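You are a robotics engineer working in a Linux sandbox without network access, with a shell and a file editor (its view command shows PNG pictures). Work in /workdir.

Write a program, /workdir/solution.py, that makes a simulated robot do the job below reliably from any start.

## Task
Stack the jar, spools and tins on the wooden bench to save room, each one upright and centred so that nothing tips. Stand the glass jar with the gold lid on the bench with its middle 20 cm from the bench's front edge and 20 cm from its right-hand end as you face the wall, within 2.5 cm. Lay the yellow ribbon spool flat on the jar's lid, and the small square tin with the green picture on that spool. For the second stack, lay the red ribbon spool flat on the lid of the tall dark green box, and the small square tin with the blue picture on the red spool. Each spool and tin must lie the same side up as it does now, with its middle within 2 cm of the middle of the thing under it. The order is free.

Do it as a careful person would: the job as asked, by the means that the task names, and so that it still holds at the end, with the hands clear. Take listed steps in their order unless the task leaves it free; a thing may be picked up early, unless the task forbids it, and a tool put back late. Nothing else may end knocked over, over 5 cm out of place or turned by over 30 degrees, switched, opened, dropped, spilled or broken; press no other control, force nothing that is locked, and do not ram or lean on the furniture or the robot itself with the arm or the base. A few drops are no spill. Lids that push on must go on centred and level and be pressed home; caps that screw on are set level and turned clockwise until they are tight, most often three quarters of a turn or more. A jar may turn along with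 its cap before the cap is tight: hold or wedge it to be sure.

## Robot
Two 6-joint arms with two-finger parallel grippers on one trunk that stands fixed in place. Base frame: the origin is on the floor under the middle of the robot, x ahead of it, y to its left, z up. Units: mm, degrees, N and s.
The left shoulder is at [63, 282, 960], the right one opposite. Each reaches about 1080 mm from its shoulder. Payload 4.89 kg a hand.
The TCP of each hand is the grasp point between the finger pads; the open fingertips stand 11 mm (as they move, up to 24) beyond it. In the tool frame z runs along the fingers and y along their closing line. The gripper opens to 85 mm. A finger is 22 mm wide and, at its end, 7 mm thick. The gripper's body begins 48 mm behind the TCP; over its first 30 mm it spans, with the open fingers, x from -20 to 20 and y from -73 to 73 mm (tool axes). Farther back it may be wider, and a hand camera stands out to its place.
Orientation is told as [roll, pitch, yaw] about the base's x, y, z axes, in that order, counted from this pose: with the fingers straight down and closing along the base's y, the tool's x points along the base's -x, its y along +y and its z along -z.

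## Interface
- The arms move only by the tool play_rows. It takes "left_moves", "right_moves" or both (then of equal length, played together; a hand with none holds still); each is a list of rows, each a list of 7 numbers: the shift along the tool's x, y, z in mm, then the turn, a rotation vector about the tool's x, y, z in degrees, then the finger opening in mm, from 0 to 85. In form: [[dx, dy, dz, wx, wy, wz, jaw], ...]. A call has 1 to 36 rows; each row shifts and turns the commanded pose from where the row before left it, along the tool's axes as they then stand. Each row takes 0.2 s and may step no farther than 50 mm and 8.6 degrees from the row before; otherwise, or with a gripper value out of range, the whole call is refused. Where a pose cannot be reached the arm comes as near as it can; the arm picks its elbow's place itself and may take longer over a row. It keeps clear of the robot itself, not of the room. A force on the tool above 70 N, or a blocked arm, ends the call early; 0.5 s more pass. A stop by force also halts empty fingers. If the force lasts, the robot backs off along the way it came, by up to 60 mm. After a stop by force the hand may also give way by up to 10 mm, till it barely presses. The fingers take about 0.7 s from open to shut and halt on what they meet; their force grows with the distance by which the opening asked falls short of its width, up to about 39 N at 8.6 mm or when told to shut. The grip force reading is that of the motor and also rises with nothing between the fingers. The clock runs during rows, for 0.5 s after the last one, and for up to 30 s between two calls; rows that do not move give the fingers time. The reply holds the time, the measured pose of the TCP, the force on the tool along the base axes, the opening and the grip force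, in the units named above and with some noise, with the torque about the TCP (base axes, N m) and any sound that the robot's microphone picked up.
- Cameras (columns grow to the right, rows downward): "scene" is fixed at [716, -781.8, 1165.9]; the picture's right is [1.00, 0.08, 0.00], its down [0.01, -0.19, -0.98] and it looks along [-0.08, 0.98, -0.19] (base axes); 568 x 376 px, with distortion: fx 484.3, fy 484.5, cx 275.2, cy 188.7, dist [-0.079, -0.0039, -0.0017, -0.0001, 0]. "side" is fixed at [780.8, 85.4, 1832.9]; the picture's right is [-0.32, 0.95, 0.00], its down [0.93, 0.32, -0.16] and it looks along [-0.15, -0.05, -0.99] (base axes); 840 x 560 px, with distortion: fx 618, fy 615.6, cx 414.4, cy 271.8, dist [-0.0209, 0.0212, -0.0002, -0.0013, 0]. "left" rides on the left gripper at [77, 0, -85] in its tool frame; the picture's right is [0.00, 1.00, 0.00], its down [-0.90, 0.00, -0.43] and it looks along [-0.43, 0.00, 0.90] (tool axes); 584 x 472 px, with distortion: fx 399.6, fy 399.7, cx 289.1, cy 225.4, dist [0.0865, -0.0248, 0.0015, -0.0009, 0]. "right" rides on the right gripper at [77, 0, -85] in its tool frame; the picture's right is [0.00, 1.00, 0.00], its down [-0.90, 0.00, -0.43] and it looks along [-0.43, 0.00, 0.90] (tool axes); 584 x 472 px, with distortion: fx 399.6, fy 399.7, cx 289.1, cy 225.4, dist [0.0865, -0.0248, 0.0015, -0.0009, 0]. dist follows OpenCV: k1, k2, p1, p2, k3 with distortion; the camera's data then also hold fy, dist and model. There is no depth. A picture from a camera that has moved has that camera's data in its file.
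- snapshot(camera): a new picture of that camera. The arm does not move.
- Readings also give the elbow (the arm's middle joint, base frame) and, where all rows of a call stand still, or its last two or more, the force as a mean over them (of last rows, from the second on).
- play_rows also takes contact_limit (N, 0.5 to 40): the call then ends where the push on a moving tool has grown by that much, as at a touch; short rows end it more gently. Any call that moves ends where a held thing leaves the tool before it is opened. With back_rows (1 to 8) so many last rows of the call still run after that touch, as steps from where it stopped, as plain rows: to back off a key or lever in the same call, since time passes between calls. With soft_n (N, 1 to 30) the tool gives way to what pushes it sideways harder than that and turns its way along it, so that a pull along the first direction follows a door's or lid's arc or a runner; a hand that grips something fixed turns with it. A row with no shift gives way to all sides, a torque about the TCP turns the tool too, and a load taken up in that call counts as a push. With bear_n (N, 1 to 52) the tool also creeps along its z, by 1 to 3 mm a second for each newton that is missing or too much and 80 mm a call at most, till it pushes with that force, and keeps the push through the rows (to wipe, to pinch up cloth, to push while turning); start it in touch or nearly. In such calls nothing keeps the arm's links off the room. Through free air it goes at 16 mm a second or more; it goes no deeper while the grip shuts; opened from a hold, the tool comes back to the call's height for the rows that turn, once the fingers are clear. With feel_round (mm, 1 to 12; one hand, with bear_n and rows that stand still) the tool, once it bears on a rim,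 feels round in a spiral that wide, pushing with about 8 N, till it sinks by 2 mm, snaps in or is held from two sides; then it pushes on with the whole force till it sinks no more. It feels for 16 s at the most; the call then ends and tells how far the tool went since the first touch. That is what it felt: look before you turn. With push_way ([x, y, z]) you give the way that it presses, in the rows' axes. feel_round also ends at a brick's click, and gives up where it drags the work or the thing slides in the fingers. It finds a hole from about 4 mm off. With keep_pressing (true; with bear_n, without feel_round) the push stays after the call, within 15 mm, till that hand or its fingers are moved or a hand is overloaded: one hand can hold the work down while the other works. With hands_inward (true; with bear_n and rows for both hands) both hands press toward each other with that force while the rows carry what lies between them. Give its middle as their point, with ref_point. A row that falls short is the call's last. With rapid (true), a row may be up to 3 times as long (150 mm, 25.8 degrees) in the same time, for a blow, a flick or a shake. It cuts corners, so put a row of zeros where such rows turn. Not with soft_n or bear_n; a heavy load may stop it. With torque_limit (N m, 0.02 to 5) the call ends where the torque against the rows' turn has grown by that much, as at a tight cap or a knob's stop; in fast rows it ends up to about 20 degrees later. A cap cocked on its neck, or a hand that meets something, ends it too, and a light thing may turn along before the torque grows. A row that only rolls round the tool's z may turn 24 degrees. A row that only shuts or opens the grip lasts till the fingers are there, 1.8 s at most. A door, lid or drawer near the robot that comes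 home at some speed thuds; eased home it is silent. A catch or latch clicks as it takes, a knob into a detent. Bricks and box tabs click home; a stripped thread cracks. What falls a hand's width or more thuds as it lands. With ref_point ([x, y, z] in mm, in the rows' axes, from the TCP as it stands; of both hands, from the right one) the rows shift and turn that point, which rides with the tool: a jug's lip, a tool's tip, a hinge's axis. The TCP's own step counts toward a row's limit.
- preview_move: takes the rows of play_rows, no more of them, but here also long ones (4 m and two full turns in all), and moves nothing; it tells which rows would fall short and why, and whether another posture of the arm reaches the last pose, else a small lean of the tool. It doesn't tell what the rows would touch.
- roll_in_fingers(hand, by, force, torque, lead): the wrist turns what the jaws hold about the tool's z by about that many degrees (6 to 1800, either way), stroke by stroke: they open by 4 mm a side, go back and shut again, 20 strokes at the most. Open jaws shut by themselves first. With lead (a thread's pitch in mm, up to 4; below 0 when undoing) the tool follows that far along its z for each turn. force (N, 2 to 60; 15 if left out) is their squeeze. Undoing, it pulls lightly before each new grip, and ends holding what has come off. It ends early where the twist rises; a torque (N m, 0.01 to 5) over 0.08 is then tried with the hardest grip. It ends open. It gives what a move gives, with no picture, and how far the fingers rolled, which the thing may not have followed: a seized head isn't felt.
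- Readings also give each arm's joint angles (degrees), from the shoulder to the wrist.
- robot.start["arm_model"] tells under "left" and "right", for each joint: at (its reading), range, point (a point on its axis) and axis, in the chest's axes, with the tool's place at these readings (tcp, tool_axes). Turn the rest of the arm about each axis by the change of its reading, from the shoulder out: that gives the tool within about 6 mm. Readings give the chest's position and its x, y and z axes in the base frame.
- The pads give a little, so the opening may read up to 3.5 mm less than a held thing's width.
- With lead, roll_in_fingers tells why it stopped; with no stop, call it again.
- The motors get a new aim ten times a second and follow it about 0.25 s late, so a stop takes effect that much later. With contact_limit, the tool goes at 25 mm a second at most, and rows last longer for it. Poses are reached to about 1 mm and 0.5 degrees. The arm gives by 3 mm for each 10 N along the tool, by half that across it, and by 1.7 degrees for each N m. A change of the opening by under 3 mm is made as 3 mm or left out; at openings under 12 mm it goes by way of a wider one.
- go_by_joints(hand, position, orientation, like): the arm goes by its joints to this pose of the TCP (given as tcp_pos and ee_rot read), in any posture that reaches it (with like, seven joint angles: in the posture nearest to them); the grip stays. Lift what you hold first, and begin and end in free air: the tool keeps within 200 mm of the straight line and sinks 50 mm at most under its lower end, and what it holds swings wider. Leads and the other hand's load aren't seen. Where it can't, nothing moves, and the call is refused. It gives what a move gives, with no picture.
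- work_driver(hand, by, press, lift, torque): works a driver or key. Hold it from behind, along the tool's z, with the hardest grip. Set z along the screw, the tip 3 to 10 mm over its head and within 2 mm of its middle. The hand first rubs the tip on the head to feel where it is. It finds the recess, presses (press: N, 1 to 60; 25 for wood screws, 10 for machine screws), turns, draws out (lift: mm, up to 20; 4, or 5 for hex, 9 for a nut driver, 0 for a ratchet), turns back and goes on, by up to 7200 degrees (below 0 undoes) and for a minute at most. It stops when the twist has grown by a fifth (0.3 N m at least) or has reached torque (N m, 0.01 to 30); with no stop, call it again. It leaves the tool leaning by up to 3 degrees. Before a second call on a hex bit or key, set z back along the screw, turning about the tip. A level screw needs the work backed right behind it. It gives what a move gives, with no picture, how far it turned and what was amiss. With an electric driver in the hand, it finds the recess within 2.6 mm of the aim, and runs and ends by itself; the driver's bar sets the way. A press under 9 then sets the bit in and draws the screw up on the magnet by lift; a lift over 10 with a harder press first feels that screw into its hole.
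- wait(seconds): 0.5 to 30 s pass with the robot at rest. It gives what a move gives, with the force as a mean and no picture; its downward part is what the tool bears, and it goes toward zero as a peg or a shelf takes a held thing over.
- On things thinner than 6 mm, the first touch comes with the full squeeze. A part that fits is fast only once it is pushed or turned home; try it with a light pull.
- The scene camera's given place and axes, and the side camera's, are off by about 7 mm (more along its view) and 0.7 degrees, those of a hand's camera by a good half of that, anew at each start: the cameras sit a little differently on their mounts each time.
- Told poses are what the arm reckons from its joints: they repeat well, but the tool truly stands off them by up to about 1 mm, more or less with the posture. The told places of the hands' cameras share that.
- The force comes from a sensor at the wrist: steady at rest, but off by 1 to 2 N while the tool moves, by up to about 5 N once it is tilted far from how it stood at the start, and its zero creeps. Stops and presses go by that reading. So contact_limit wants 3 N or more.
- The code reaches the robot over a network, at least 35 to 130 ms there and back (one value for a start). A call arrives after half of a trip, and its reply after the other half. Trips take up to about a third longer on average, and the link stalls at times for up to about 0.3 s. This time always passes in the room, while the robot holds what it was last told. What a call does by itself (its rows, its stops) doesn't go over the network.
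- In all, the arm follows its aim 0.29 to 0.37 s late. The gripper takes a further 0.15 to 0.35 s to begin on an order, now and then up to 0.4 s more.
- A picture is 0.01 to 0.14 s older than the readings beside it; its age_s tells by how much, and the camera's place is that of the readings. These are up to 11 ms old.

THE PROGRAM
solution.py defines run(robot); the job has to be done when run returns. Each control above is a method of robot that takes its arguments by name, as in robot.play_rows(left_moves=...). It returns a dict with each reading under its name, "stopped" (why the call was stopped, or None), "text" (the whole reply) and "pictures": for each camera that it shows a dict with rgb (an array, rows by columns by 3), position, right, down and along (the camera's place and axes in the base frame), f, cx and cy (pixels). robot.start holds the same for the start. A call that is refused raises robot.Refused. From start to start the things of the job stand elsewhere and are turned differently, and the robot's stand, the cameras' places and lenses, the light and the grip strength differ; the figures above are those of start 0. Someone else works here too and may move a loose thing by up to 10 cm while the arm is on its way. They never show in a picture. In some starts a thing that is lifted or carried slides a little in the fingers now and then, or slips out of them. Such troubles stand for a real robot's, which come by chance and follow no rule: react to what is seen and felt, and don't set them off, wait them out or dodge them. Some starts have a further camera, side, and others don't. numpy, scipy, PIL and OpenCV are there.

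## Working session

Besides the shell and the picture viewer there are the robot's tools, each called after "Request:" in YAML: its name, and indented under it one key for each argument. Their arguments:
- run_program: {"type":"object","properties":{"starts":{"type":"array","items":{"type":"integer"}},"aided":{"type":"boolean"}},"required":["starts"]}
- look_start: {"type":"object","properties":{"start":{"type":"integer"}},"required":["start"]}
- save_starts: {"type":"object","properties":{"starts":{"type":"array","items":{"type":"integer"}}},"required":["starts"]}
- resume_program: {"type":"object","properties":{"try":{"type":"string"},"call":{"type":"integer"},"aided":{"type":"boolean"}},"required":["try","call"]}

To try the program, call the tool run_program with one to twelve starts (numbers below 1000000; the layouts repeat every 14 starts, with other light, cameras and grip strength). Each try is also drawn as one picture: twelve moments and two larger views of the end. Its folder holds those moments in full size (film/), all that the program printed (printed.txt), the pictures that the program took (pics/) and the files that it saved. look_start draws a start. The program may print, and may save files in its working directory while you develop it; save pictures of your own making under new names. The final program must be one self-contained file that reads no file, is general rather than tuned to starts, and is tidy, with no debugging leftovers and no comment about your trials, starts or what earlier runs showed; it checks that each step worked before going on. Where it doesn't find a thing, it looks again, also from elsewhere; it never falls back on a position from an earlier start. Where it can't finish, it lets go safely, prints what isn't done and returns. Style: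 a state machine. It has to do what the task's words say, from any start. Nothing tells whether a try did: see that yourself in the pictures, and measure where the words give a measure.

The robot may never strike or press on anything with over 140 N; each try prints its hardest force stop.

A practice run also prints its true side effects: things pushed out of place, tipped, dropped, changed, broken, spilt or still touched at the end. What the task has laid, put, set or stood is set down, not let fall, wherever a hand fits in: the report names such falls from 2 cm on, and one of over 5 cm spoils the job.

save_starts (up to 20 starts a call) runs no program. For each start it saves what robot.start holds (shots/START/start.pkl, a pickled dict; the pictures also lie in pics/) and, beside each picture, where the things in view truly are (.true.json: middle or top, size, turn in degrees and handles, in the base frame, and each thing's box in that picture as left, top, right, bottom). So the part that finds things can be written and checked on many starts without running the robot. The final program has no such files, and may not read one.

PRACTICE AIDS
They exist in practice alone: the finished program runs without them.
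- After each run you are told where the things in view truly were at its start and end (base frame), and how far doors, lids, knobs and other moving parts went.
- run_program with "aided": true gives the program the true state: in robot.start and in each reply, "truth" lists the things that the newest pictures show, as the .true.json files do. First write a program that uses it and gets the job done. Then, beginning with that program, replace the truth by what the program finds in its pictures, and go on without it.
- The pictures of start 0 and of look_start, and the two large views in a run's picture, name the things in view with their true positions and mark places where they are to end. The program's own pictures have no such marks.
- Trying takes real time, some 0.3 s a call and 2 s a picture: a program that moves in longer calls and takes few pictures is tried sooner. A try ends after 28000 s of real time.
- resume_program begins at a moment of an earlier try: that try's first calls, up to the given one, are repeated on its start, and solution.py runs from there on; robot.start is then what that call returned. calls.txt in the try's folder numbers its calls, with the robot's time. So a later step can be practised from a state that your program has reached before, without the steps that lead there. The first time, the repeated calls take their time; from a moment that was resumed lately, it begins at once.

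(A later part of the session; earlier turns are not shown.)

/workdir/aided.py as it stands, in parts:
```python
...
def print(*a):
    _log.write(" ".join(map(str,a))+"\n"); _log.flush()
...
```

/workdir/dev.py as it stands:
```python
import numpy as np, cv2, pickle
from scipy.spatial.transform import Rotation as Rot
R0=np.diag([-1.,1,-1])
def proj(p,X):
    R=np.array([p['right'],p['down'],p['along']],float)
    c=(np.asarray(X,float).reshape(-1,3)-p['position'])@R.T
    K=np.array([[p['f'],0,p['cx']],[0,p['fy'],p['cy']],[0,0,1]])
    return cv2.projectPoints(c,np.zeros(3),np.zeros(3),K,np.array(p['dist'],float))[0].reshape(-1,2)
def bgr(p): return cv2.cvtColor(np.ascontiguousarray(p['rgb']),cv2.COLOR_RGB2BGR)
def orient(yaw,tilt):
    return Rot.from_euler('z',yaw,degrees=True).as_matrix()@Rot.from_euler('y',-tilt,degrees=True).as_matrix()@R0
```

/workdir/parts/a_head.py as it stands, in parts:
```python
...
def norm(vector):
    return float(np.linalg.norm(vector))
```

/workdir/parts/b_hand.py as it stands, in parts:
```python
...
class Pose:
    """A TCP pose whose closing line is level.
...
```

Request:
run_program:
  starts: [2,3,4,5,6,7,8,9,10,11,12,13]
  aided: true

```text
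start 2: the program ran to its end; ended at 172 s after 110 calls; force stops 0; side effects: none; picture: runs/005_start2/film.png
truly, at the start (base frame, mm): tack jar middle [750.0, 100.0, 894.0], turned 180.0 degrees; wrapping bench top [1015.0, 370.0, 850.0], turned 180.0 degrees; ribbon spool middle [735.0, -123.0, 864.0], turned 3.0 degrees; pill box middle [840.0, 84.0, 855.0], turned -117.0 degrees; ribbon spool middle [715.0, 495.0, 864.0], turned 72.0 degrees; candle box lid middle [870.0, 170.0, 949.0], turned 180.0 degrees; pill box middle [859.0, 289.0, 855.0], turned 69.0 degrees; lid middle [750.0, 100.0, 934.0], turned 180.0 degrees; ribbon spool middle [720.0, 400.0, 864.0], turned 180.0 degrees
truly, at the end (base frame, mm): tack jar middle [821.0, -230.0, 894.0], turned 156.0 degrees; wrapping bench top [1015.0, 370.0, 850.0], turned 180.0 degrees; ribbon spool middle [821.0, -229.0, 955.0], turned -6.0 degrees; pill box middle [821.0, -228.0, 975.0], turned -176.0 degrees; ribbon spool middle [869.0, 171.0, 973.0], turned 16.0 degrees; candle box lid middle [870.0, 170.0, 949.0], turned 180.0 degrees; pill box middle [870.0, 172.0, 992.0], turned 172.0 degrees; ribbon spool middle [720.0, 400.0, 864.0], turned 180.0 degrees
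truly, parts that move: green pill box lid turns from 0 (shut) to 115 (open) degrees: -0 at the start, -0 to 0.1 on the way, -0 at the end; blue pill box lid turns from 0 (shut) to 115 (open) degrees: -0 at the start, -0 to -0 on the way, -0 at the end; pink mirror compact lid turns from 0 (shut) to 115 (open) degrees: -0 at the start, -0 to -0 on the way, -0 at the end; tool drawer slides from 0 (shut) to 360 (open) mm: 0 at the start, 0 to 0 on the way, 0 at the end; turntable switch turns from -10 (shut) to 10 (open) degrees: -10 at the start, -10 to -10 on the way, -10 at the end; dowel peg slides from 0 (shut) to 16 (open) mm: 0 at the start, 0 to 0 on the way, 0 at the end; hanger plate slides from 0 (shut) to 8 (open) mm: -0 at the start, -0 to -0 on the way, -0 at the end; black nail slides from 0 (shut) to 21 (open) mm: 0 at the start, 0 to 0 on the way, 0 at the end

start 3: the program ran to its end; ended at 164 s after 110 calls; force stops 0; side effects: none; picture: runs/005_start3/film.png
truly, at the start (base frame, mm): tack jar middle [750.0, 50.0, 894.0], turned -180.0 degrees; wrapping bench top [1015.0, 320.0, 850.0], turned -180.0 degrees; ribbon spool middle [750.0, -92.0, 864.0], turned -111.0 degrees; pill box middle [851.0, 14.0, 855.0], turned 39.0 degrees; ribbon spool middle [854.0, 368.0, 864.0], turned -31.0 degrees; candle box lid middle [870.0, 120.0, 949.0], turned -180.0 degrees; pill box middle [806.0, 203.0, 855.0], turned 106.0 degrees; ribbon spool middle [720.0, 350.0, 864.0], turned -180.0 degrees; lid middle [750.0, 50.0, 934.0], turned 180.0 degrees; blue pill box lid middle [806.0, 203.0, 863.0], turned to -0.0 degrees (shut 0.0, open 115.0); candle box middle [870.0, 120.0, 902.0], turned -180.0 degrees; green pill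 box lid middle [851.0, 14.0, 865.0], turned to -0.0 degrees (shut 0.0, open 115.0)
truly, at the end (base frame, mm): tack jar middle [820.0, -280.0, 894.0], turned 155.0 degrees; wrapping bench top [1015.0, 320.0, 850.0], turned -180.0 degrees; ribbon spool middle [819.0, -279.0, 955.0], turned -126.0 degrees; pill box middle [820.0, -280.0, 975.0], turned 1.0 degrees; ribbon spool middle [869.0, 120.0, 973.0], turned -48.0 degrees; candle box lid middle [870.0, 120.0, 949.0], turned 180.0 degrees; pill box middle [869.0, 120.0, 992.0], turned 168.0 degrees; ribbon spool middle [720.0, 350.0, 864.0], turned -180.0 degrees; green pill box lid middle [820.0, -280.0, 984.0], turned to -0.0 degrees (shut 0.0, open 115.0); lid middle [820.0, -280.0, 934.0], turned 155.0 degrees
truly, parts that move: blue pill box lid turns from 0 (shut) to 115 (open) degrees: -0 at the start, -0 to -0 on the way, -0 at the end; green pill box lid turns from 0 (shut) to 115 (open) degrees: -0 at the start, -0 to -0 on the way, -0 at the end; pink mirror compact lid turns from 0 (shut) to 115 (open) degrees: -0 at the start, -0 to -0 on the way, -0 at the end; tool drawer slides from 0 (shut) to 360 (open) mm: 0 at the start, 0 to 0 on the way, 0 at the end; turntable switch turns from -10 (shut) to 10 (open) degrees: -10 at the start, -10 to -10 on the way, -10 at the end; dowel peg slides from 0 (shut) to 16 (open) mm: 0 at the start, 0 to 0 on the way, 0 at the end; brass nail slides from 0 (shut) to 15 (open) mm: 0 at the start, 0 to 0 on the way, 0 at the end; black nail slides from 0 (shut) to 21 (open) mm: 0 at the start, 0 to 0 on the way, 0 at the end

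start 4: the program ran to its end; ended at 167 s after 110 calls; force stops 0; side effects: none; picture: runs/005_start4/film.png
truly, at the start (base frame, mm): tack jar middle [774.0, 3.0, 894.0], turned 92.0 degrees; wrapping bench top [1015.0, 270.0, 850.0], turned 180.0 degrees; ribbon spool middle [736.0, -226.0, 864.0], turned 112.0 degrees; pill box middle [843.0, -97.0, 855.0], turned -15.0 degrees; ribbon spool middle [772.0, 123.0, 864.0], turned 2.0 degrees; candle box lid middle [870.0, 70.0, 949.0], turned 180.0 degrees; pill box middle [873.0, 149.0, 855.0], turned 134.0 degrees; lid middle [774.0, 3.0, 934.0], turned 92.0 degrees; ribbon spool middle [720.0, 300.0, 864.0], turned 180.0 degrees; spare tack middle [760.0, 15.0, 861.0], turned 95.0 degrees; spare tack middle [756.0, 2.0, 861.0], turned 126.0 degrees; spare tack middle [773.0, 21.0, 861.0], turned 64.0 degrees; spare tack middle [771.0, 9.0, 861.0], turned -79.0 degrees; spare tack middle [767.0, 0.0, 861.0], turned -48.0 degrees; spare tack middle [761.0, -11.0, 861.0], turned 157.0 degrees; spare tack middle [781.0, 6.0, 861.0], turned -110.0 degrees
truly, at the end (base frame, mm): tack jar middle [820.0, -331.0, 894.0], turned 71.0 degrees; wrapping bench top [1015.0, 270.0, 850.0], turned 180.0 degrees; ribbon spool middle [821.0, -331.0, 955.0], turned 98.0 degrees; pill box middle [821.0, -330.0, 975.0], turned -4.0 degrees; ribbon spool middle [870.0, 70.0, 973.0], turned 0.0 degrees; candle box lid middle [870.0, 70.0, 949.0], turned 180.0 degrees; pill box middle [871.0, 70.0, 992.0], turned 165.0 degrees; green pill box lid middle [822.0, -330.0, 984.0], turned to 0.0 degrees (shut 0.0, open 115.0); ribbon spool middle [720.0, 300.0, 864.0], turned 180.0 degrees; lid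 middle [820.0, -331.0, 934.0], turned 71.0 degrees
truly, parts that move: green pill box lid turns from 0 (shut) to 115 (open) degrees: -0 at the start, -0 to -0 on the way, 0 at the end; blue pill box lid turns from 0 (shut) to 115 (open) degrees: -0 at the start, -0 to -0 on the way, -0 at the end; pink mirror compact lid turns from 0 (shut) to 115 (open) degrees: -0 at the start, -0 to -0 on the way, -0 at the end; tool drawer slides from 0 (shut) to 360 (open) mm: 0 at the start, 0 to 0 on the way, 0 at the end; black nail slides from 0 (shut) to 21 (open) mm: 0 at the start, 0 to 0 on the way, 0 at the end; hanger plate slides from 0 (shut) to 8 (open) mm: -0 at the start, -0 to -0 on the way, -0 at the end; brass nail slides from 0 (shut) to 15 (open) mm: 0 at the start, 0 to 0 on the way, 0 at the end; turntable switch turns from -10 (shut) to 10 (open) degrees: -10 at the start, -10 to -10 on the way, -10 at the end

start 5: the program ran to its end; ended at 167 s after 110 calls; force stops 0; side effects: none; picture: runs/005_start5/film.png
truly, at the start (base frame, mm): tack jar middle [774.0, 50.0, 894.0], turned 33.0 degrees; wrapping bench top [1015.0, 320.0, 850.0], turned 180.0 degrees; ribbon spool middle [674.0, -59.0, 864.0], turned -132.0 degrees; pill box middle [825.0, -174.0, 855.0], turned -163.0 degrees; ribbon spool middle [672.0, 170.0, 864.0], turned 36.0 degrees; candle box lid middle [870.0, 120.0, 949.0], turned 180.0 degrees; pill box middle [851.0, 316.0, 855.0], turned 174.0 degrees; lid middle [774.0, 50.0, 934.0], turned 33.0 degrees; green pill box lid middle [825.0, -174.0, 865.0], turned to -0.0 degrees (shut 0.0, open 115.0); ribbon spool middle [720.0, 350.0, 864.0], turned 180.0 degrees; spare tack middle [759.0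, 40.0, 861.0], turned 129.0 degrees; spare tack middle [756.0, 53.0, 861.0], turned 98.0 degrees; spare tack middle [770.0, 44.0, 861.0], turned -76.0 degrees; spare tack middle [784.0, 34.0, 861.0], turned -57.0 degrees; spare tack middle [768.0, 54.0, 861.0], turned -107.0 degrees
truly, at the end (base frame, mm): tack jar middle [820.0, -280.0, 894.0], turned 9.0 degrees; wrapping bench top [1015.0, 320.0, 850.0], turned 180.0 degrees; ribbon spool middle [820.0, -280.0, 955.0], turned -151.0 degrees; pill box middle [820.0, -281.0, 975.0], turned 120.0 degrees; ribbon spool middle [870.0, 120.0, 973.0], turned 35.0 degrees; candle box lid middle [870.0, 120.0, 949.0], turned 180.0 degrees; pill box middle [871.0, 121.0, 992.0], turned 169.0 degrees; ribbon spool middle [720.0, 350.0, 864.0], turned 180.0 degrees; green pill box lid middle [820.0, -281.0, 984.0], turned to -0.0 degrees (shut 0.0, open 115.0); lid middle [820.0, -280.0, 934.0], turned 9.0 degrees
truly, parts that move: green pill box lid turns from 0 (shut) to 115 (open) degrees: -0 at the start, -0 to -0 on the way, -0 at the end; blue pill box lid turns from 0 (shut) to 115 (open) degrees: -0 at the start, -0 to -0 on the way, -0 at the end; tool drawer slides from 0 (shut) to 360 (open) mm: 0 at the start, 0 to 0 on the way, 0 at the end; hanger plate slides from 0 (shut) to 8 (open) mm: -0 at the start, -0 to -0 on the way, -0 at the end; pink mirror compact lid turns from 0 (shut) to 115 (open) degrees: -0 at the start, -0 to -0 on the way, -0 at the end; black nail slides from 0 (shut) to 21 (open) mm: 0 at the start, 0 to 0 on the way, 0 at the end; brass nail slides from 0 (shut) to 15 (open) mm: 0 at the start, 0 to 0 on the way, 0 at the end; turntable switch turns from -10 (shut) to 10 (open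) degrees: -10 at the start, -10 to -10 on the way, -10 at the end

start 6: the program ran to its end; ended at 168 s after 110 calls; force stops 0; side effects: none; picture: runs/005_start6/film.png
truly, at the start (base frame, mm): tack jar middle [800.0, 100.0, 894.0], turned -180.0 degrees; wrapping bench top [1065.0, 370.0, 850.0], turned -180.0 degrees; ribbon spool middle [708.0, 59.0, 864.0], turned -70.0 degrees; pill box middle [893.0, -101.0, 855.0], turned -90.0 degrees; ribbon spool middle [712.0, 194.0, 864.0], turned 79.0 degrees; candle box lid middle [920.0, 170.0, 949.0], turned -180.0 degrees; pill box middle [839.0, 311.0, 855.0], turned -18.0 degrees; lid middle [800.0, 100.0, 934.0], turned 180.0 degrees; ribbon spool middle [770.0, 400.0, 864.0], turned -180.0 degrees; spare tack middle [813.0, 87.0, 861.0], turned -115.0 degrees; blue pill box lid middle [839.0, 311.0, 863.0], turned to -0.0 degrees (shut 0.0, open 115.0)
truly, at the end (base frame, mm): tack jar middle [870.0, -231.0, 894.0], turned 158.0 degrees; wrapping bench top [1065.0, 370.0, 850.0], turned -180.0 degrees; ribbon spool middle [870.0, -231.0, 955.0], turned -93.0 degrees; pill box middle [870.0, -230.0, 975.0], turned -86.0 degrees; ribbon spool middle [920.0, 170.0, 973.0], turned 78.0 degrees; candle box lid middle [920.0, 170.0, 949.0], turned -180.0 degrees; pill box middle [919.0, 170.0, 992.0], turned -8.0 degrees; ribbon spool middle [770.0, 400.0, 864.0], turned -180.0 degrees
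truly, parts that move: blue pill box lid turns from 0 (shut) to 115 (open) degrees: -0 at the start, -0 to -0 on the way, -0 at the end; green pill box lid turns from 0 (shut) to 115 (open) degrees: -0 at the start, -0 to -0 on the way, -0 at the end; tool drawer slides from 0 (shut) to 360 (open) mm: 0 at the start, 0 to 0 on the way, 0 at the end; pink mirror compact lid turns from 0 (shut) to 115 (open) degrees: -0 at the start, -0 to -0 on the way, -0 at the end; hanger plate slides from 0 (shut) to 8 (open) mm: -0 at the start, -0 to -0 on the way, -0 at the end; black nail slides from 0 (shut) to 21 (open) mm: 0 at the start, 0 to 0 on the way, 0 at the end; brass nail slides from 0 (shut) to 15 (open) mm: 0 at the start, 0 to 0 on the way, 0 at the end; turntable switch turns from -10 (shut) to 10 (open) degrees: -10 at the start, -10 to -10 on the way, -10 at the end

start 7: the program ran to its end; ended at 177 s after 115 calls; force stops 0; side effects: none; picture: runs/005_start7/film.png
truly, at the start (base frame, mm): tack jar middle [750.0, 50.0, 894.0], turned 180.0 degrees; ribbon spool middle [684.0, -131.0, 864.0], turned 43.0 degrees; pill box middle [850.0, -122.0, 855.0], turned -153.0 degrees; ribbon spool middle [702.0, 173.0, 864.0], turned -172.0 degrees; candle box lid middle [870.0, 120.0, 949.0], turned 180.0 degrees; pill box middle [806.0, 273.0, 855.0], turned -88.0 degrees; ribbon spool middle [720.0, 350.0, 864.0], turned 180.0 degrees; lid middle [750.0, 50.0, 934.0], turned 180.0 degrees; blue pill box lid middle [806.0, 272.0, 863.0], turned to -0.0 degrees (shut 0.0, open 115.0); green pill box lid middle [850.0, -122.0, 865.0], turned to -0.0 degrees (shut 0.0, open 115.0); spare tack middle [737.0, 37.0, 861.0], turned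 -177.0 degrees; spare tack middle [753.0, 43.0, 861.0], turned 40.0 degrees; candle box middle [870.0, 120.0, 902.0], turned 180.0 degrees; spare tack middle [769.0, 50.0, 861.0], turned -84.0 degrees; spare tack middle [750.0, 31.0, 861.0], turned -146.0 degrees; spare tack middle [763.0, 37.0, 861.0], turned -115.0 degrees
truly, at the end (base frame, mm): tack jar middle [820.0, -280.0, 894.0], turned 156.0 degrees; ribbon spool middle [820.0, -280.0, 955.0], turned 30.0 degrees; pill box middle [821.0, -280.0, 975.0], turned -180.0 degrees; ribbon spool middle [870.0, 120.0, 973.0], turned -174.0 degrees; candle box lid middle [870.0, 120.0, 949.0], turned 180.0 degrees; pill box middle [870.0, 120.0, 992.0], turned -12.0 degrees; ribbon spool middle [720.0, 350.0, 864.0], turned 180.0 degrees; green pill box lid middle [820.0, -280.0, 984.0], turned to -0.0 degrees (shut 0.0, open 115.0); lid middle [820.0, -280.0, 934.0], turned 156.0 degrees
truly, parts that move: blue pill box lid turns from 0 (shut) to 115 (open) degrees: -0 at the start, -0 to -0 on the way, -0 at the end; green pill box lid turns from 0 (shut) to 115 (open) degrees: -0 at the start, -0 to -0 on the way, -0 at the end; pink mirror compact lid turns from 0 (shut) to 115 (open) degrees: -0 at the start, -0 to -0 on the way, -0 at the end; tool drawer slides from 0 (shut) to 360 (open) mm: 0 at the start, 0 to 0 on the way, 0 at the end; hanger plate slides from 0 (shut) to 8 (open) mm: -0 at the start, -0 to -0 on the way, -0 at the end; turntable switch turns from -10 (shut) to 10 (open) degrees: -10 at the start, -10 to -10 on the way, -10 at the end; black nail slides from 0 (shut) to 21 (open) mm: 0 at the start, 0 to 0 on the way, 0 at the end; brass nail slides from 0 (shut) to 15 (open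) mm: 0 at the start, 0 to 0 on the way, 0 at the end

start 8: the program ran to its end; ended at 166 s after 110 calls; force stops 0; side effects: none; picture: runs/005_start8/film.png
truly, at the start (base frame, mm): tack jar middle [734.0, 68.0, 894.0], turned -84.0 degrees; wrapping bench top [1015.0, 320.0, 850.0], turned 180.0 degrees; ribbon spool middle [656.0, -120.0, 864.0], turned -166.0 degrees; pill box middle [841.0, -162.0, 855.0], turned -25.0 degrees; ribbon spool middle [844.0, 3.0, 864.0], turned -145.0 degrees; candle box lid middle [870.0, 120.0, 949.0], turned 180.0 degrees; pill box middle [772.0, 178.0, 855.0], turned 72.0 degrees; lid middle [734.0, 68.0, 934.0], turned -84.0 degrees; green pill box lid middle [841.0, -162.0, 865.0], turned to -0.0 degrees (shut 0.0, open 115.0); blue pill box lid middle [772.0, 178.0, 863.0], turned to -0.0 degrees (shut 0.0, open 115.0); ribbon spool middle [720.0, 350.0, 864.0], turned 180.0 degrees; candle box middle [870.0, 120.0, 902.0], turned 180.0 degrees; pink mirror compact lid middle [970.0, -160.0, 860.0], turned to -0.0 degrees (shut 0.0, open 115.0); mirror compact middle [970.0, -160.0, 853.0], turned -90.0 degrees
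truly, at the end (base frame, mm): tack jar middle [821.0, -280.0, 894.0], turned -110.0 degrees; wrapping bench top [1015.0, 320.0, 850.0], turned 180.0 degrees; ribbon spool middle [821.0, -280.0, 955.0], turned 179.0 degrees; pill box middle [822.0, -279.0, 975.0], turned 1.0 degrees; ribbon spool middle [869.0, 120.0, 973.0], turned 178.0 degrees; candle box lid middle [870.0, 120.0, 949.0], turned 180.0 degrees; pill box middle [869.0, 120.0, 992.0], turned 169.0 degrees; ribbon spool middle [720.0, 350.0, 864.0], turned 180.0 degrees; green pill box lid middle [822.0, -279.0, 984.0], turned to -0.0 degrees (shut 0.0, open 115.0); lid middle [821.0, -280.0, 934.0], turned -110.0 degrees
truly, parts that move: green pill box lid turns from 0 (shut) to 115 (open) degrees: -0 at the start, -0 to -0 on the way, -0 at the end; blue pill box lid turns from 0 (shut) to 115 (open) degrees: -0 at the start, -0 to -0 on the way, -0 at the end; pink mirror compact lid turns from 0 (shut) to 115 (open) degrees: -0 at the start, -0 to -0 on the way, -0 at the end; tool drawer slides from 0 (shut) to 360 (open) mm: 0 at the start, 0 to 0 on the way, 0 at the end; turntable switch turns from -10 (shut) to 10 (open) degrees: -10 at the start, -10 to -10 on the way, -10 at the end; hanger plate slides from 0 (shut) to 8 (open) mm: -0 at the start, -0 to -0 on the way, -0 at the end; steel frame pin slides from 0 (shut) to 8 (open) mm: 0 at the start, 0 to 0 on the way, 0 at the end; black nail slides from 0 (shut) to 21 (open) mm: 0 at the start, 0 to 0 on the way, 0 at the end

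start 9: the program ran to its end; ended at 194 s after 144 calls; force stops 0; side effects: none; picture: runs/005_start9/film.png
truly, at the start (base frame, mm): tack jar middle [750.0, 0.0, 894.0], turned 180.0 degrees; wrapping bench top [1015.0, 270.0, 850.0], turned 180.0 degrees; ribbon spool middle [661.0, -97.0, 864.0], turned 21.0 degrees; pill box middle [851.0, -49.0, 855.0], turned 12.0 degrees; ribbon spool middle [683.0, 93.0, 864.0], turned -19.0 degrees; candle box lid middle [870.0, 70.0, 949.0], turned 180.0 degrees; pill box middle [841.0, 318.0, 855.0], turned 154.0 degrees; ribbon spool middle [720.0, 300.0, 864.0], turned 180.0 degrees; lid middle [750.0, 0.0, 934.0], turned 180.0 degrees
truly, at the end (base frame, mm): tack jar middle [821.0, -331.0, 894.0], turned 158.0 degrees; wrapping bench top [1015.0, 270.0, 850.0], turned 180.0 degrees; ribbon spool middle [821.0, -330.0, 955.0], turned 1.0 degrees; pill box middle [798.0, -24.0, 855.0], turned -10.0 degrees; ribbon spool middle [869.0, 70.0, 973.0], turned -17.0 degrees; candle box lid middle [870.0, 70.0, 949.0], turned 180.0 degrees; pill box middle [869.0, 71.0, 992.0], turned 165.0 degrees; ribbon spool middle [720.0, 300.0, 864.0], turned 180.0 degrees; lid middle [821.0, -331.0, 934.0], turned 158.0 degrees
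truly, parts that move: blue pill box lid turns from 0 (shut) to 115 (open) degrees: -0 at the start, -0 to 0.1 on the way, -0 at the end; green pill box lid turns from 0 (shut) to 115 (open) degrees: -0 at the start, -0 to -0 on the way, -0 at the end; tool drawer slides from 0 (shut) to 360 (open) mm: 0 at the start, 0 to 0 on the way, 0 at the end; pink mirror compact lid turns from 0 (shut) to 115 (open) degrees: -0 at the start, -0 to -0 on the way, -0 at the end; turntable switch turns from -10 (shut) to 10 (open) degrees: -10 at the start, -10 to -10 on the way, -10 at the end; hanger plate slides from 0 (shut) to 8 (open) mm: -0 at the start, -0 to -0 on the way, -0 at the end; black nail slides from 0 (shut) to 21 (open) mm: 0 at the start, 0 to 0 on the way, 0 at the end; brass nail slides from 0 (shut) to 15 (open) mm: 0 at the start, 0 to 0 on the way, 0 at the end

start 10: the program ran to its end; ended at 166 s after 110 calls; force stops 0; side effects: none; picture: runs/005_start10/film.png
truly, at the start (base frame, mm): tack jar middle [800.0, 50.0, 894.0], turned 180.0 degrees; wrapping bench top [1065.0, 320.0, 850.0], turned 180.0 degrees; ribbon spool middle [791.0, -113.0, 864.0], turned 99.0 degrees; pill box middle [883.0, 24.0, 855.0], turned -159.0 degrees; ribbon spool middle [705.0, 180.0, 864.0], turned -64.0 degrees; candle box lid middle [920.0, 120.0, 949.0], turned 180.0 degrees; pill box middle [909.0, 325.0, 855.0], turned 174.0 degrees; lid middle [800.0, 50.0, 934.0], turned 180.0 degrees; ribbon spool middle [770.0, 350.0, 864.0], turned 180.0 degrees; green pill box lid middle [883.0, 24.0, 865.0], turned to -0.0 degrees (shut 0.0, open 115.0); blue pill box lid middle [909.0, 325.0, 863.0], turned to -0.0 degrees (shut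 0.0, open 115.0)
truly, at the end (base frame, mm): tack jar middle [870.0, -279.0, 894.0], turned 156.0 degrees; wrapping bench top [1065.0, 320.0, 850.0], turned 180.0 degrees; ribbon spool middle [870.0, -278.0, 955.0], turned 87.0 degrees; pill box middle [871.0, -278.0, 975.0], turned -179.0 degrees; ribbon spool middle [920.0, 120.0, 973.0], turned -65.0 degrees; candle box lid middle [920.0, 120.0, 949.0], turned 180.0 degrees; pill box middle [920.0, 120.0, 992.0], turned 169.0 degrees; ribbon spool middle [770.0, 350.0, 864.0], turned 180.0 degrees
truly, parts that move: green pill box lid turns from 0 (shut) to 115 (open) degrees: -0 at the start, -0 to -0 on the way, -0 at the end; blue pill box lid turns from 0 (shut) to 115 (open) degrees: -0 at the start, -0 to -0 on the way, -0 at the end; pink mirror compact lid turns from 0 (shut) to 115 (open) degrees: -0 at the start, -0 to -0 on the way, -0 at the end; tool drawer slides from 0 (shut) to 360 (open) mm: 0 at the start, 0 to 0 on the way, 0 at the end; hanger plate slides from 0 (shut) to 8 (open) mm: -0 at the start, -0 to -0 on the way, -0 at the end; turntable switch turns from -10 (shut) to 10 (open) degrees: -10 at the start, -10 to -10 on the way, -10 at the end; steel frame pin slides from 0 (shut) to 8 (open) mm: 0 at the start, 0 to 0 on the way, 0 at the end; black nail slides from 0 (shut) to 21 (open) mm: 0 at the start, 0 to 0 on the way, 0 at the end

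start 11: the program ran to its end; ended at 165 s after 117 calls; force stops 0; side effects: none; picture: runs/005_start11/film.png
truly, at the start (base frame, mm): tack jar middle [824.0, -20.0, 894.0], turned 164.0 degrees; wrapping bench top [1015.0, 270.0, 850.0], turned 180.0 degrees; ribbon spool middle [723.0, -205.0, 864.0], turned 170.0 degrees; pill box middle [874.0, -213.0, 855.0], turned 166.0 degrees; ribbon spool middle [662.0, 183.0, 864.0], turned -126.0 degrees; candle box lid middle [870.0, 70.0, 949.0], turned 180.0 degrees; pill box middle [840.0, 139.0, 855.0], turned 94.0 degrees; ribbon spool middle [720.0, 300.0, 864.0], turned 180.0 degrees; lid middle [824.0, -20.0, 934.0], turned 164.0 degrees; blue pill box lid middle [840.0, 139.0, 863.0], turned to -0.0 degrees (shut 0.0, open 115.0); candle box middle [870.0, 70.0, 902.0], turned 180.0 degrees
truly, at the end (base frame, mm): tack jar middle [821.0, -330.0, 894.0], turned 131.0 degrees; wrapping bench top [1015.0, 270.0, 850.0], turned 180.0 degrees; ribbon spool middle [821.0, -330.0, 955.0], turned 159.0 degrees; pill box middle [821.0, -330.0, 975.0], turned 176.0 degrees; ribbon spool middle [871.0, 70.0, 973.0], turned -132.0 degrees; candle box lid middle [870.0, 70.0, 949.0], turned 180.0 degrees; pill box middle [870.0, 70.0, 992.0], turned 166.0 degrees; green pill box lid middle [821.0, -330.0, 984.0], turned to -0.0 degrees (shut 0.0, open 115.0); ribbon spool middle [720.0, 300.0, 864.0], turned 180.0 degrees; lid middle [821.0, -330.0, 934.0], turned 131.0 degrees
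truly, parts that move: blue pill box lid turns from 0 (shut) to 115 (open) degrees: -0 at the start, -0 to -0 on the way, -0 at the end; green pill box lid turns from 0 (shut) to 115 (open) degrees: -0 at the start, -0 to -0 on the way, -0 at the end; pink mirror compact lid turns from 0 (shut) to 115 (open) degrees: -0 at the start, -0 to -0 on the way, -0 at the end; tool drawer slides from 0 (shut) to 360 (open) mm: 0 at the start, 0 to 0 on the way, 0 at the end; hanger plate slides from 0 (shut) to 8 (open) mm: -0 at the start, -0 to -0 on the way, -0 at the end; turntable switch turns from -10 (shut) to 10 (open) degrees: -10 at the start, -10 to -10 on the way, -10 at the end; black nail slides from 0 (shut) to 21 (open) mm: 0 at the start, 0 to 0 on the way, 0 at the end; brass nail slides from 0 (shut) to 15 (open) mm: 0 at the start, 0 to 0 on the way, 0 at the end

start 12: the program ran to its end; ended at 217 s after 160 calls; force stops 0; side effects: none; picture: runs/005_start12/film.png
truly, at the start (base frame, mm): tack jar middle [750.0, 100.0, 894.0], turned -180.0 degrees; wrapping bench top [1015.0, 370.0, 850.0], turned -180.0 degrees; ribbon spool middle [683.0, -118.0, 864.0], turned 8.0 degrees; pill box middle [806.0, -143.0, 855.0], turned -82.0 degrees; ribbon spool middle [726.0, 214.0, 864.0], turned 74.0 degrees; candle box lid middle [870.0, 170.0, 949.0], turned -180.0 degrees; pill box middle [827.0, 369.0, 855.0], turned 97.0 degrees; lid middle [750.0, 100.0, 934.0], turned 180.0 degrees; ribbon spool middle [720.0, 400.0, 864.0], turned -180.0 degrees; spare tack middle [750.0, 82.0, 861.0], turned -146.0 degrees; spare tack middle [763.0, 87.0, 861.0], turned -115.0 degrees
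truly, at the end (base frame, mm): tack jar middle [820.0, -230.0, 894.0], turned 156.0 degrees; wrapping bench top [1015.0, 370.0, 850.0], turned -180.0 degrees; ribbon spool middle [819.0, -230.0, 955.0], turned -3.0 degrees; pill box middle [819.0, -230.0, 975.0], turned 4.0 degrees; ribbon spool middle [870.0, 166.0, 973.0], turned 72.0 degrees; candle box lid middle [870.0, 170.0, 949.0], turned 180.0 degrees; pill box middle [870.0, 165.0, 992.0], turned -8.0 degrees; ribbon spool middle [720.0, 400.0, 864.0], turned -180.0 degrees
truly, parts that move: green pill box lid turns from 0 (shut) to 115 (open) degrees: -0 at the start, -0 to -0 on the way, -0 at the end; blue pill box lid turns from 0 (shut) to 115 (open) degrees: -0 at the start, -0 to -0 on the way, -0 at the end; pink mirror compact lid turns from 0 (shut) to 115 (open) degrees: -0 at the start, -0 to -0 on the way, -0 at the end; tool drawer slides from 0 (shut) to 360 (open) mm: 0 at the start, 0 to 0 on the way, 0 at the end; black nail slides from 0 (shut) to 21 (open) mm: 0 at the start, 0 to 0 on the way, 0 at the end; hanger plate slides from 0 (shut) to 8 (open) mm: -0 at the start, -0 to -0 on the way, -0 at the end; brass nail slides from 0 (shut) to 15 (open) mm: 0 at the start, 0 to 0 on the way, 0 at the end; steel frame pin slides from 0 (shut) to 8 (open) mm: 0 at the start, 0 to 0 on the way, 0 at the end

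start 13: the program ran to its end; ended at 179 s after 125 calls; force stops 0; side effects: tack jar tipped; picture: runs/005_start13/film.png
truly, at the start (base frame, mm): tack jar middle [766.0, 14.0, 894.0], turned 1.0 degrees; wrapping bench top [1015.0, 270.0, 850.0], turned 180.0 degrees; ribbon spool middle [647.0, -56.0, 864.0], turned 5.0 degrees; pill box middle [856.0, -174.0, 855.0], turned -169.0 degrees; ribbon spool middle [730.0, 109.0, 864.0], turned 110.0 degrees; candle box lid middle [870.0, 70.0, 949.0], turned 180.0 degrees; pill box middle [814.0, 362.0, 855.0], turned -152.0 degrees; ribbon spool middle [720.0, 300.0, 864.0], turned 180.0 degrees; green pill box lid middle [856.0, -174.0, 865.0], turned to -0.0 degrees (shut 0.0, open 115.0); lid middle [766.0, 14.0, 934.0], turned 1.0 degrees; spare tack middle [759.0, 11.0, 861.0], turned -108.0 degrees; spare tack middle [779.0, 1.0, 861.0], turned -58.0 degrees; spare tack middle [769.0, 7.0, 861.0], turned 159.0 degrees; blue pill box lid middle [814.0, 362.0, 863.0], turned to -0.0 degrees (shut 0.0, open 115.0); spare tack middle [763.0, 20.0, 861.0], turned -139.0 degrees; spare tack middle [773.0, 17.0, 861.0], turned -170.0 degrees
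truly, at the end (base frame, mm): tack jar middle [820.0, -330.0, 881.0], turned 78.0 degrees; wrapping bench top [1015.0, 270.0, 850.0], turned 180.0 degrees; ribbon spool middle [820.0, -330.0, 926.0], turned -14.0 degrees; pill box middle [819.0, -330.0, 945.0], turned 177.0 degrees; ribbon spool middle [869.0, 70.0, 973.0], turned 109.0 degrees; candle box lid middle [870.0, 70.0, 949.0], turned -180.0 degrees; pill box middle [869.0, 70.0, 992.0], turned 165.0 degrees; ribbon spool middle [720.0, 300.0, 864.0], turned 180.0 degrees; green pill box lid middle [819.0, -330.0, 954.0], turned to -0.0 degrees (shut 0.0, open 115.0)
truly, parts that move: green pill box lid turns from 0 (shut) to 115 (open) degrees: -0 at the start, -0 to -0 on the way, -0 at the end; blue pill box lid turns from 0 (shut) to 115 (open) degrees: -0 at the start, -0 to 0.1 on the way, -0 at the end; tool drawer slides from 0 (shut) to 360 (open) mm: 0 at the start, 0 to 0 on the way, 0 at the end; pink mirror compact lid turns from 0 (shut) to 115 (open) degrees: -0 at the start, -0 to -0 on the way, -0 at the end; black nail slides from 0 (shut) to 21 (open) mm: 0 at the start, 0 to 0 on the way, 0 at the end; hanger plate slides from 0 (shut) to 8 (open) mm: -0 at the start, -0 to -0 on the way, -0 at the end; brass nail slides from 0 (shut) to 15 (open) mm: 0 at the start, 0 to 0 on the way, 0 at the end; winding key turns from 0 (shut) to 360 (open) degrees: 0 at the start, 0 to 0 on the way, 0 at the end
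```

```bash
cd /workdir; grep -E "MOVED|LOST|no route|no plan" runs/005*/log.txt | cut -c6-170; python3 - <<'E'
import re,glob
for f in sorted(glob.glob('runs/005*/log.txt')+glob.glob('runs/004*/printed.txt')):
    base=None; name=''
    for l in open(f):
        if 'Pose(' in l: name=l[:12]
        m=re.match(r'\s+(\w+)\s+t([\d.]+) gap ([\d.]+) F .* rel \[(.*?)\] c (\[.*?\]) tilt (\S+) yaw (\S+)(.*)',l)
        if not m: continue
        tag=m[1]; rel=[float(x) for x in m[4].split()]
        if tag=='shut': base=rel; g=float(m[3]); print(f[5:17],name,'gap',g) if g>53 and 'tin' in name else None
        elif tag in('lifted','carried','over','touch','lost') and base:
            d=[round(a-b,1) for a,b in zip(rel,base)]
            if max(map(abs,d))>1.8 or float(m[6])>1: print(f[5:17],name,tag,m[2],'gap',m[3],'d',d,m[5],'tilt',m[6],'yaw',m[7],m[8][:110] if tag!='touch' else '')
E
```

```text
005_start11/log.txt:   MOVED green tin [874.0, -213.0, 855.0] -> [817.0, -236.0, 855.0] 166.0 0 at near green tin 95.9 [ 481.2  480.1 1151.8] [ 873.7 -212.9  904.6]
005_start11/log.txt:   MOVED green tin [817.0, -236.0, 855.0] -> [804.0, -241.0, 855.0] 167.0 0 at far green tin 99.8 [ 481.3  480.  1151.8] [ 742.8 -216.8  962.6]
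005_start12/log.txt:   LOST
005_start12/log.txt:   LOST
005_start12/log.txt:   MOVED red spool [870.0, 170.0, 973.0] -> [870.0, 166.0, 973.0] 72.0 0 at over blue tin 168.2 [ 869.6  173.2 1042. ] [ 480.7 -481.1 1150.2]
005_start12/log.txt:   LOST
005_start13/log.txt:   LOST
005_start7/log.txt:   MOVED green tin [850.0, -122.0, 855.0] -> [797.0, -121.0, 855.0] -152.0 0 at near green tin 105.8 [ 480.4  480.  1151. ] [ 850.2 -122.   905.2]
005_start9/log.txt:   LOST
005_start9/log.txt:   LOST
005_start9/log.txt:   LOST
005_start9/log.txt:   MOVED green tin [815.0, -119.0, 855.0] -> [806.0, -66.0, 855.0] -10.0 0 at near green tin 146.4 [ 480.7  480.1 1151. ] [ 815.1 -118.8  904.8]
005_start9/log.txt:   MOVED green tin [806.0, -66.0, 855.0] -> [798.0, -24.0, 855.0] -10.0 0 at far blue tin 156.1 [811.3 331.8 982.7] [ 478.3 -479.  1148.8]
005_start12/ green tin ri carried 108.1 gap 33.2 d [40.0, -4.3, 112.6] [801.0, -137.0, 855.0] tilt 0 yaw -93.0  stopped in row 8 (right hand): the held thing left the tool; the commanded pose is now the measured one []
005_start12/ green tin ri over 110.9 gap 0.0 d [166.2, -4.5, 216.1] [801.0, -137.0, 855.0] tilt 0 yaw -93.0   []
005_start12/ green tin ri lost 112.2 gap 84.7 d [153.8, -5.6, 169.9] [801.0, -137.0, 855.0] tilt 0 yaw -93.0   []
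005_start12/ blue tin lef carried 152.9 gap 22.8 d [22.0, 0.9, 48.2] [828.0, 371.0, 855.0] tilt 0 yaw 95.0  stopped in row 4 (left hand): the held thing left the tool; the commanded pose is now the measured one []
005_start12/ blue tin lef lost 154.9 gap 85.1 d [60.8, 0.5, 194.3] [828.0, 371.0, 855.0] tilt 0 yaw 95.0   []
005_start12/ blue tin lef lifted 163.8 gap 38.8 d [5.4, -0.3, 14.1] [828.0, 372.0, 855.0] tilt 0 yaw 94.0   []
005_start12/ blue tin lef carried 164.2 gap 34.8 d [5.4, -0.3, 14.1] [828.0, 372.0, 855.0] tilt 0 yaw 94.0  stopped in row 1 (left hand): the held thing left the tool; the commanded pose is now the measured one []
005_start12/ blue tin lef over 168.2 gap 0.0 d [242.4, -37.1, 106.7] [814.0, 370.0, 855.0] tilt 0 yaw 94.0   []
005_start12/ blue tin lef lost 169.5 gap 85.1 d [251.4, -39.3, 142.4] [814.0, 370.0, 855.0] tilt 0 yaw 94.0   []
005_start13/ jar right Po carried 26.9 gap 6.5 d [-70.8, 47.4, 57.8] [853.0, -86.0, 881.0] tilt 90 yaw 87.0  stopped in row 11 (right hand): the held thing left the tool; the commanded pose is now the measured one []
005_start13/ jar right Po lost 28.7 gap 85.2 d [-71.0, 45.6, 184.7] [853.0, -87.0, 881.0] tilt 91 yaw 88.0   []
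005_start13/ jar right Po lifted 38.7 gap 65.3 d [-0.1, 0.1, 0.0] [849.0, -87.0, 896.0] tilt 91 yaw 96.0   []
005_start13/ jar right Po carried 42.6 gap 65.3 d [-0.4, -0.5, 0.2] [816.0, -330.0, 934.0] tilt 91 yaw 77.0   []
005_start13/ jar right Po over 43.8 gap 65.3 d [-0.9, -0.5, 0.3] [820.0, -330.0, 903.0] tilt 90 yaw 77.0   []
005_start13/ jar right Po touch 48.2 gap 65.3 d [-0.2, -0.6, 0.3] [820.0, -330.0, 881.0] tilt 91 yaw 77.0 
005_start13/ yellow spool carried 68.2 gap 70.3 d [0.7, -0.1, 14.4] [849.0, -330.0, 1043.0] tilt 0 yaw -14.0   []
005_start13/ yellow spool over 70.1 gap 70.3 d [0.8, -0.3, 14.7] [819.0, -330.0, 960.0] tilt 1 yaw -14.0   []
005_start13/ yellow spool touch 74.2 gap 70.3 d [0.6, -0.2, 14.2] [820.0, -330.0, 936.0] tilt 0 yaw -14.0 
005_start13/ red spool le carried 97.1 gap 70.3 d [0.9, -0.3, 5.4] [869.0, 71.0, 1082.0] tilt 1 yaw 109.0   []
005_start13/ red spool le over 99.0 gap 70.3 d [1.0, -0.8, 5.5] [870.0, 70.0, 987.0] tilt 1 yaw 109.0   []
005_start13/ red spool le touch 102.5 gap 70.3 d [1.0, -0.8, 5.3] [870.0, 70.0, 973.0] tilt 1 yaw 109.0 
005_start13/ green tin ri carried 125.7 gap 49.9 d [-0.3, -0.4, 3.5] [848.0, -332.0, 1049.0] tilt 1 yaw 177.0   []
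005_start13/ green tin ri over 127.6 gap 49.9 d [0.1, -0.2, 2.7] [820.0, -330.0, 959.0] tilt 1 yaw 177.0   []
005_start13/ green tin ri touch 130.7 gap 49.9 d [-0.3, 0.4, 2.5] [820.0, -330.0, 946.0] tilt 1 yaw 177.0 
005_start3/l blue tin lef carried 138.9 gap 45.9 d [0.1, -0.1, 2.6] [868.0, 120.0, 1103.0] tilt 1 yaw 168.0   []
005_start3/l blue tin lef over 140.8 gap 45.9 d [1.7, 0.3, 5.7] [869.0, 121.0, 1004.0] tilt 2 yaw 168.0   []
005_start3/l blue tin lef touch 143.8 gap 45.9 d [1.6, -0.4, 5.8] [869.0, 120.0, 992.0] tilt 2 yaw 168.0 
005_start4/l blue tin lef carried 140.0 gap 46.0 d [2.7, -0.2, 3.4] [839.0, 78.0, 1098.0] tilt 3 yaw 165.0   []
005_start4/l blue tin lef over 142.0 gap 46.0 d [2.8, -0.2, 4.3] [871.0, 70.0, 1006.0] tilt 3 yaw 165.0   []
005_start4/l blue tin lef touch 145.6 gap 46.0 d [2.6, 0.1, 4.1] [871.0, 70.0, 991.0] tilt 1 yaw 165.0 
005_start6/l green tin ri gap 55.3
005_start9/l green tin ri carried 109.7 gap 32.4 d [3.8, 15.7, 56.3] [851.0, -50.0, 855.0] tilt 0 yaw 18.0  stopped in row 5 (right hand): the held thing left the tool; the commanded pose is now the measured one []
005_start9/l green tin ri over 114.3 gap 0.0 d [-60.7, 285.0, 199.8] [851.0, -50.0, 855.0] tilt 0 yaw 18.0   []
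005_start9/l green tin ri lost 116.0 gap 85.2 d [-58.5, 285.1, 215.1] [851.0, -50.0, 855.0] tilt 0 yaw 18.0   []
005_start9/l green tin ri carried 128.7 gap 0.0 d [37.6, 30.7, 100.1] [817.0, -111.0, 855.0] tilt 0 yaw -3.0  stopped in row 9 (right hand): the held thing left the tool; the commanded pose is now the measured one []
005_start9/l green tin ri lost 130.3 gap 84.8 d [52.5, 30.6, 200.9] [817.0, -111.0, 855.0] tilt 0 yaw -3.0   []
005_start9/l green tin ri carried 141.3 gap 13.2 d [9.3, 31.1, 79.2] [815.0, -119.0, 855.0] tilt 0 yaw -10.0  stopped in row 7 (right hand): the held thing left the tool; the commanded pose is now the measured one []
005_start9/l green tin ri lost 143.1 gap 85.2 d [9.4, 30.1, 206.2] [815.0, -119.0, 855.0] tilt 0 yaw -10.0   []
005_start9/l blue tin lef carried 167.5 gap 46.0 d [0.7, 0.4, 4.9] [867.0, 69.0, 1099.0] tilt 2 yaw 165.0   []
005_start9/l blue tin lef over 169.5 gap 46.0 d [1.4, 0.6, 5.4] [869.0, 71.0, 1007.0] tilt 2 yaw 165.0   []
005_start9/l blue tin lef touch 172.9 gap 46.0 d [1.3, 0.4, 4.8] [869.0, 71.0, 992.0] tilt 2 yaw 165.0 
```

```bash
cd /workdir
cat >> dev.py <<'E'
import glob
def load(d):
    S=pickle.load(open(d+'/shots.pkl','rb'))
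    for s in S: s['pic']['rgb']=cv2.imdecode(s['pic']['rgb'],1)
    return S
AIDED=sorted(glob.glob('runs/004*')+glob.glob('runs/005*'),key=lambda d:int(d.split('start')[1]))
H={'jar':91,'dark green box':109,'yellow spool':28,'red spool':28,'blue spool':28,'green tin':18,'blue tin':16}
def true_top(s,n):
    t=s['truth'][n]; return np.array([*t['centre'][:2],(850 if 'box' in n else t['foot_top_z'][0])+H[n]]),t['yaw']
def crop(p,top,yaw,half,px):
    a,b=np.meshgrid(np.linspace(-half,half,px),np.linspace(-half,half,px))
    R=Rot.from_euler('z',yaw,degrees=True).as_matrix()
    P=np.c_[b.ravel(),a.ravel(),0*a.ravel()]@R.T+top
    uv=proj(p,P).reshape(px,px,2).astype(np.float32)
    return cv2.remap(bgr(p),uv[...,0],uv[...,1],cv2.INTER_LINEAR)
E
python3 - <<'E'
from dev import *
rows=[]
for d in AIDED:
    S=load(d); r=[]
    sv=[s for s in S if s['tag']=='survey']
    for n,half in (('green tin',40),('blue tin',40),('jar',42),('yellow spool',48),('red spool',48),('dark green box',55)):
        def dist(s):
            return np.linalg.norm(proj(s['pic'],true_top(s,n)[0])[0]-[292,180])
        b=min(sv,key=dist)
        tags={'dark green box':['support red spool'],'jar':['far jar','support yellow spool']}.get(n,['far '+n]+(['at '+n] if 'tin' in n else []))
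        for s in [b]+[[s for s in S if s['tag']==t][0] for t in tags]:
            top,yaw=true_top(s,n); r.append(crop(s['pic'],top,yaw if 'tin' in n or 'box' in n else 0,half,124))
    rows.append(np.hstack(r))
cv2.imwrite('view/a.png',np.vstack(rows))
E
```

```text
(no output)
```

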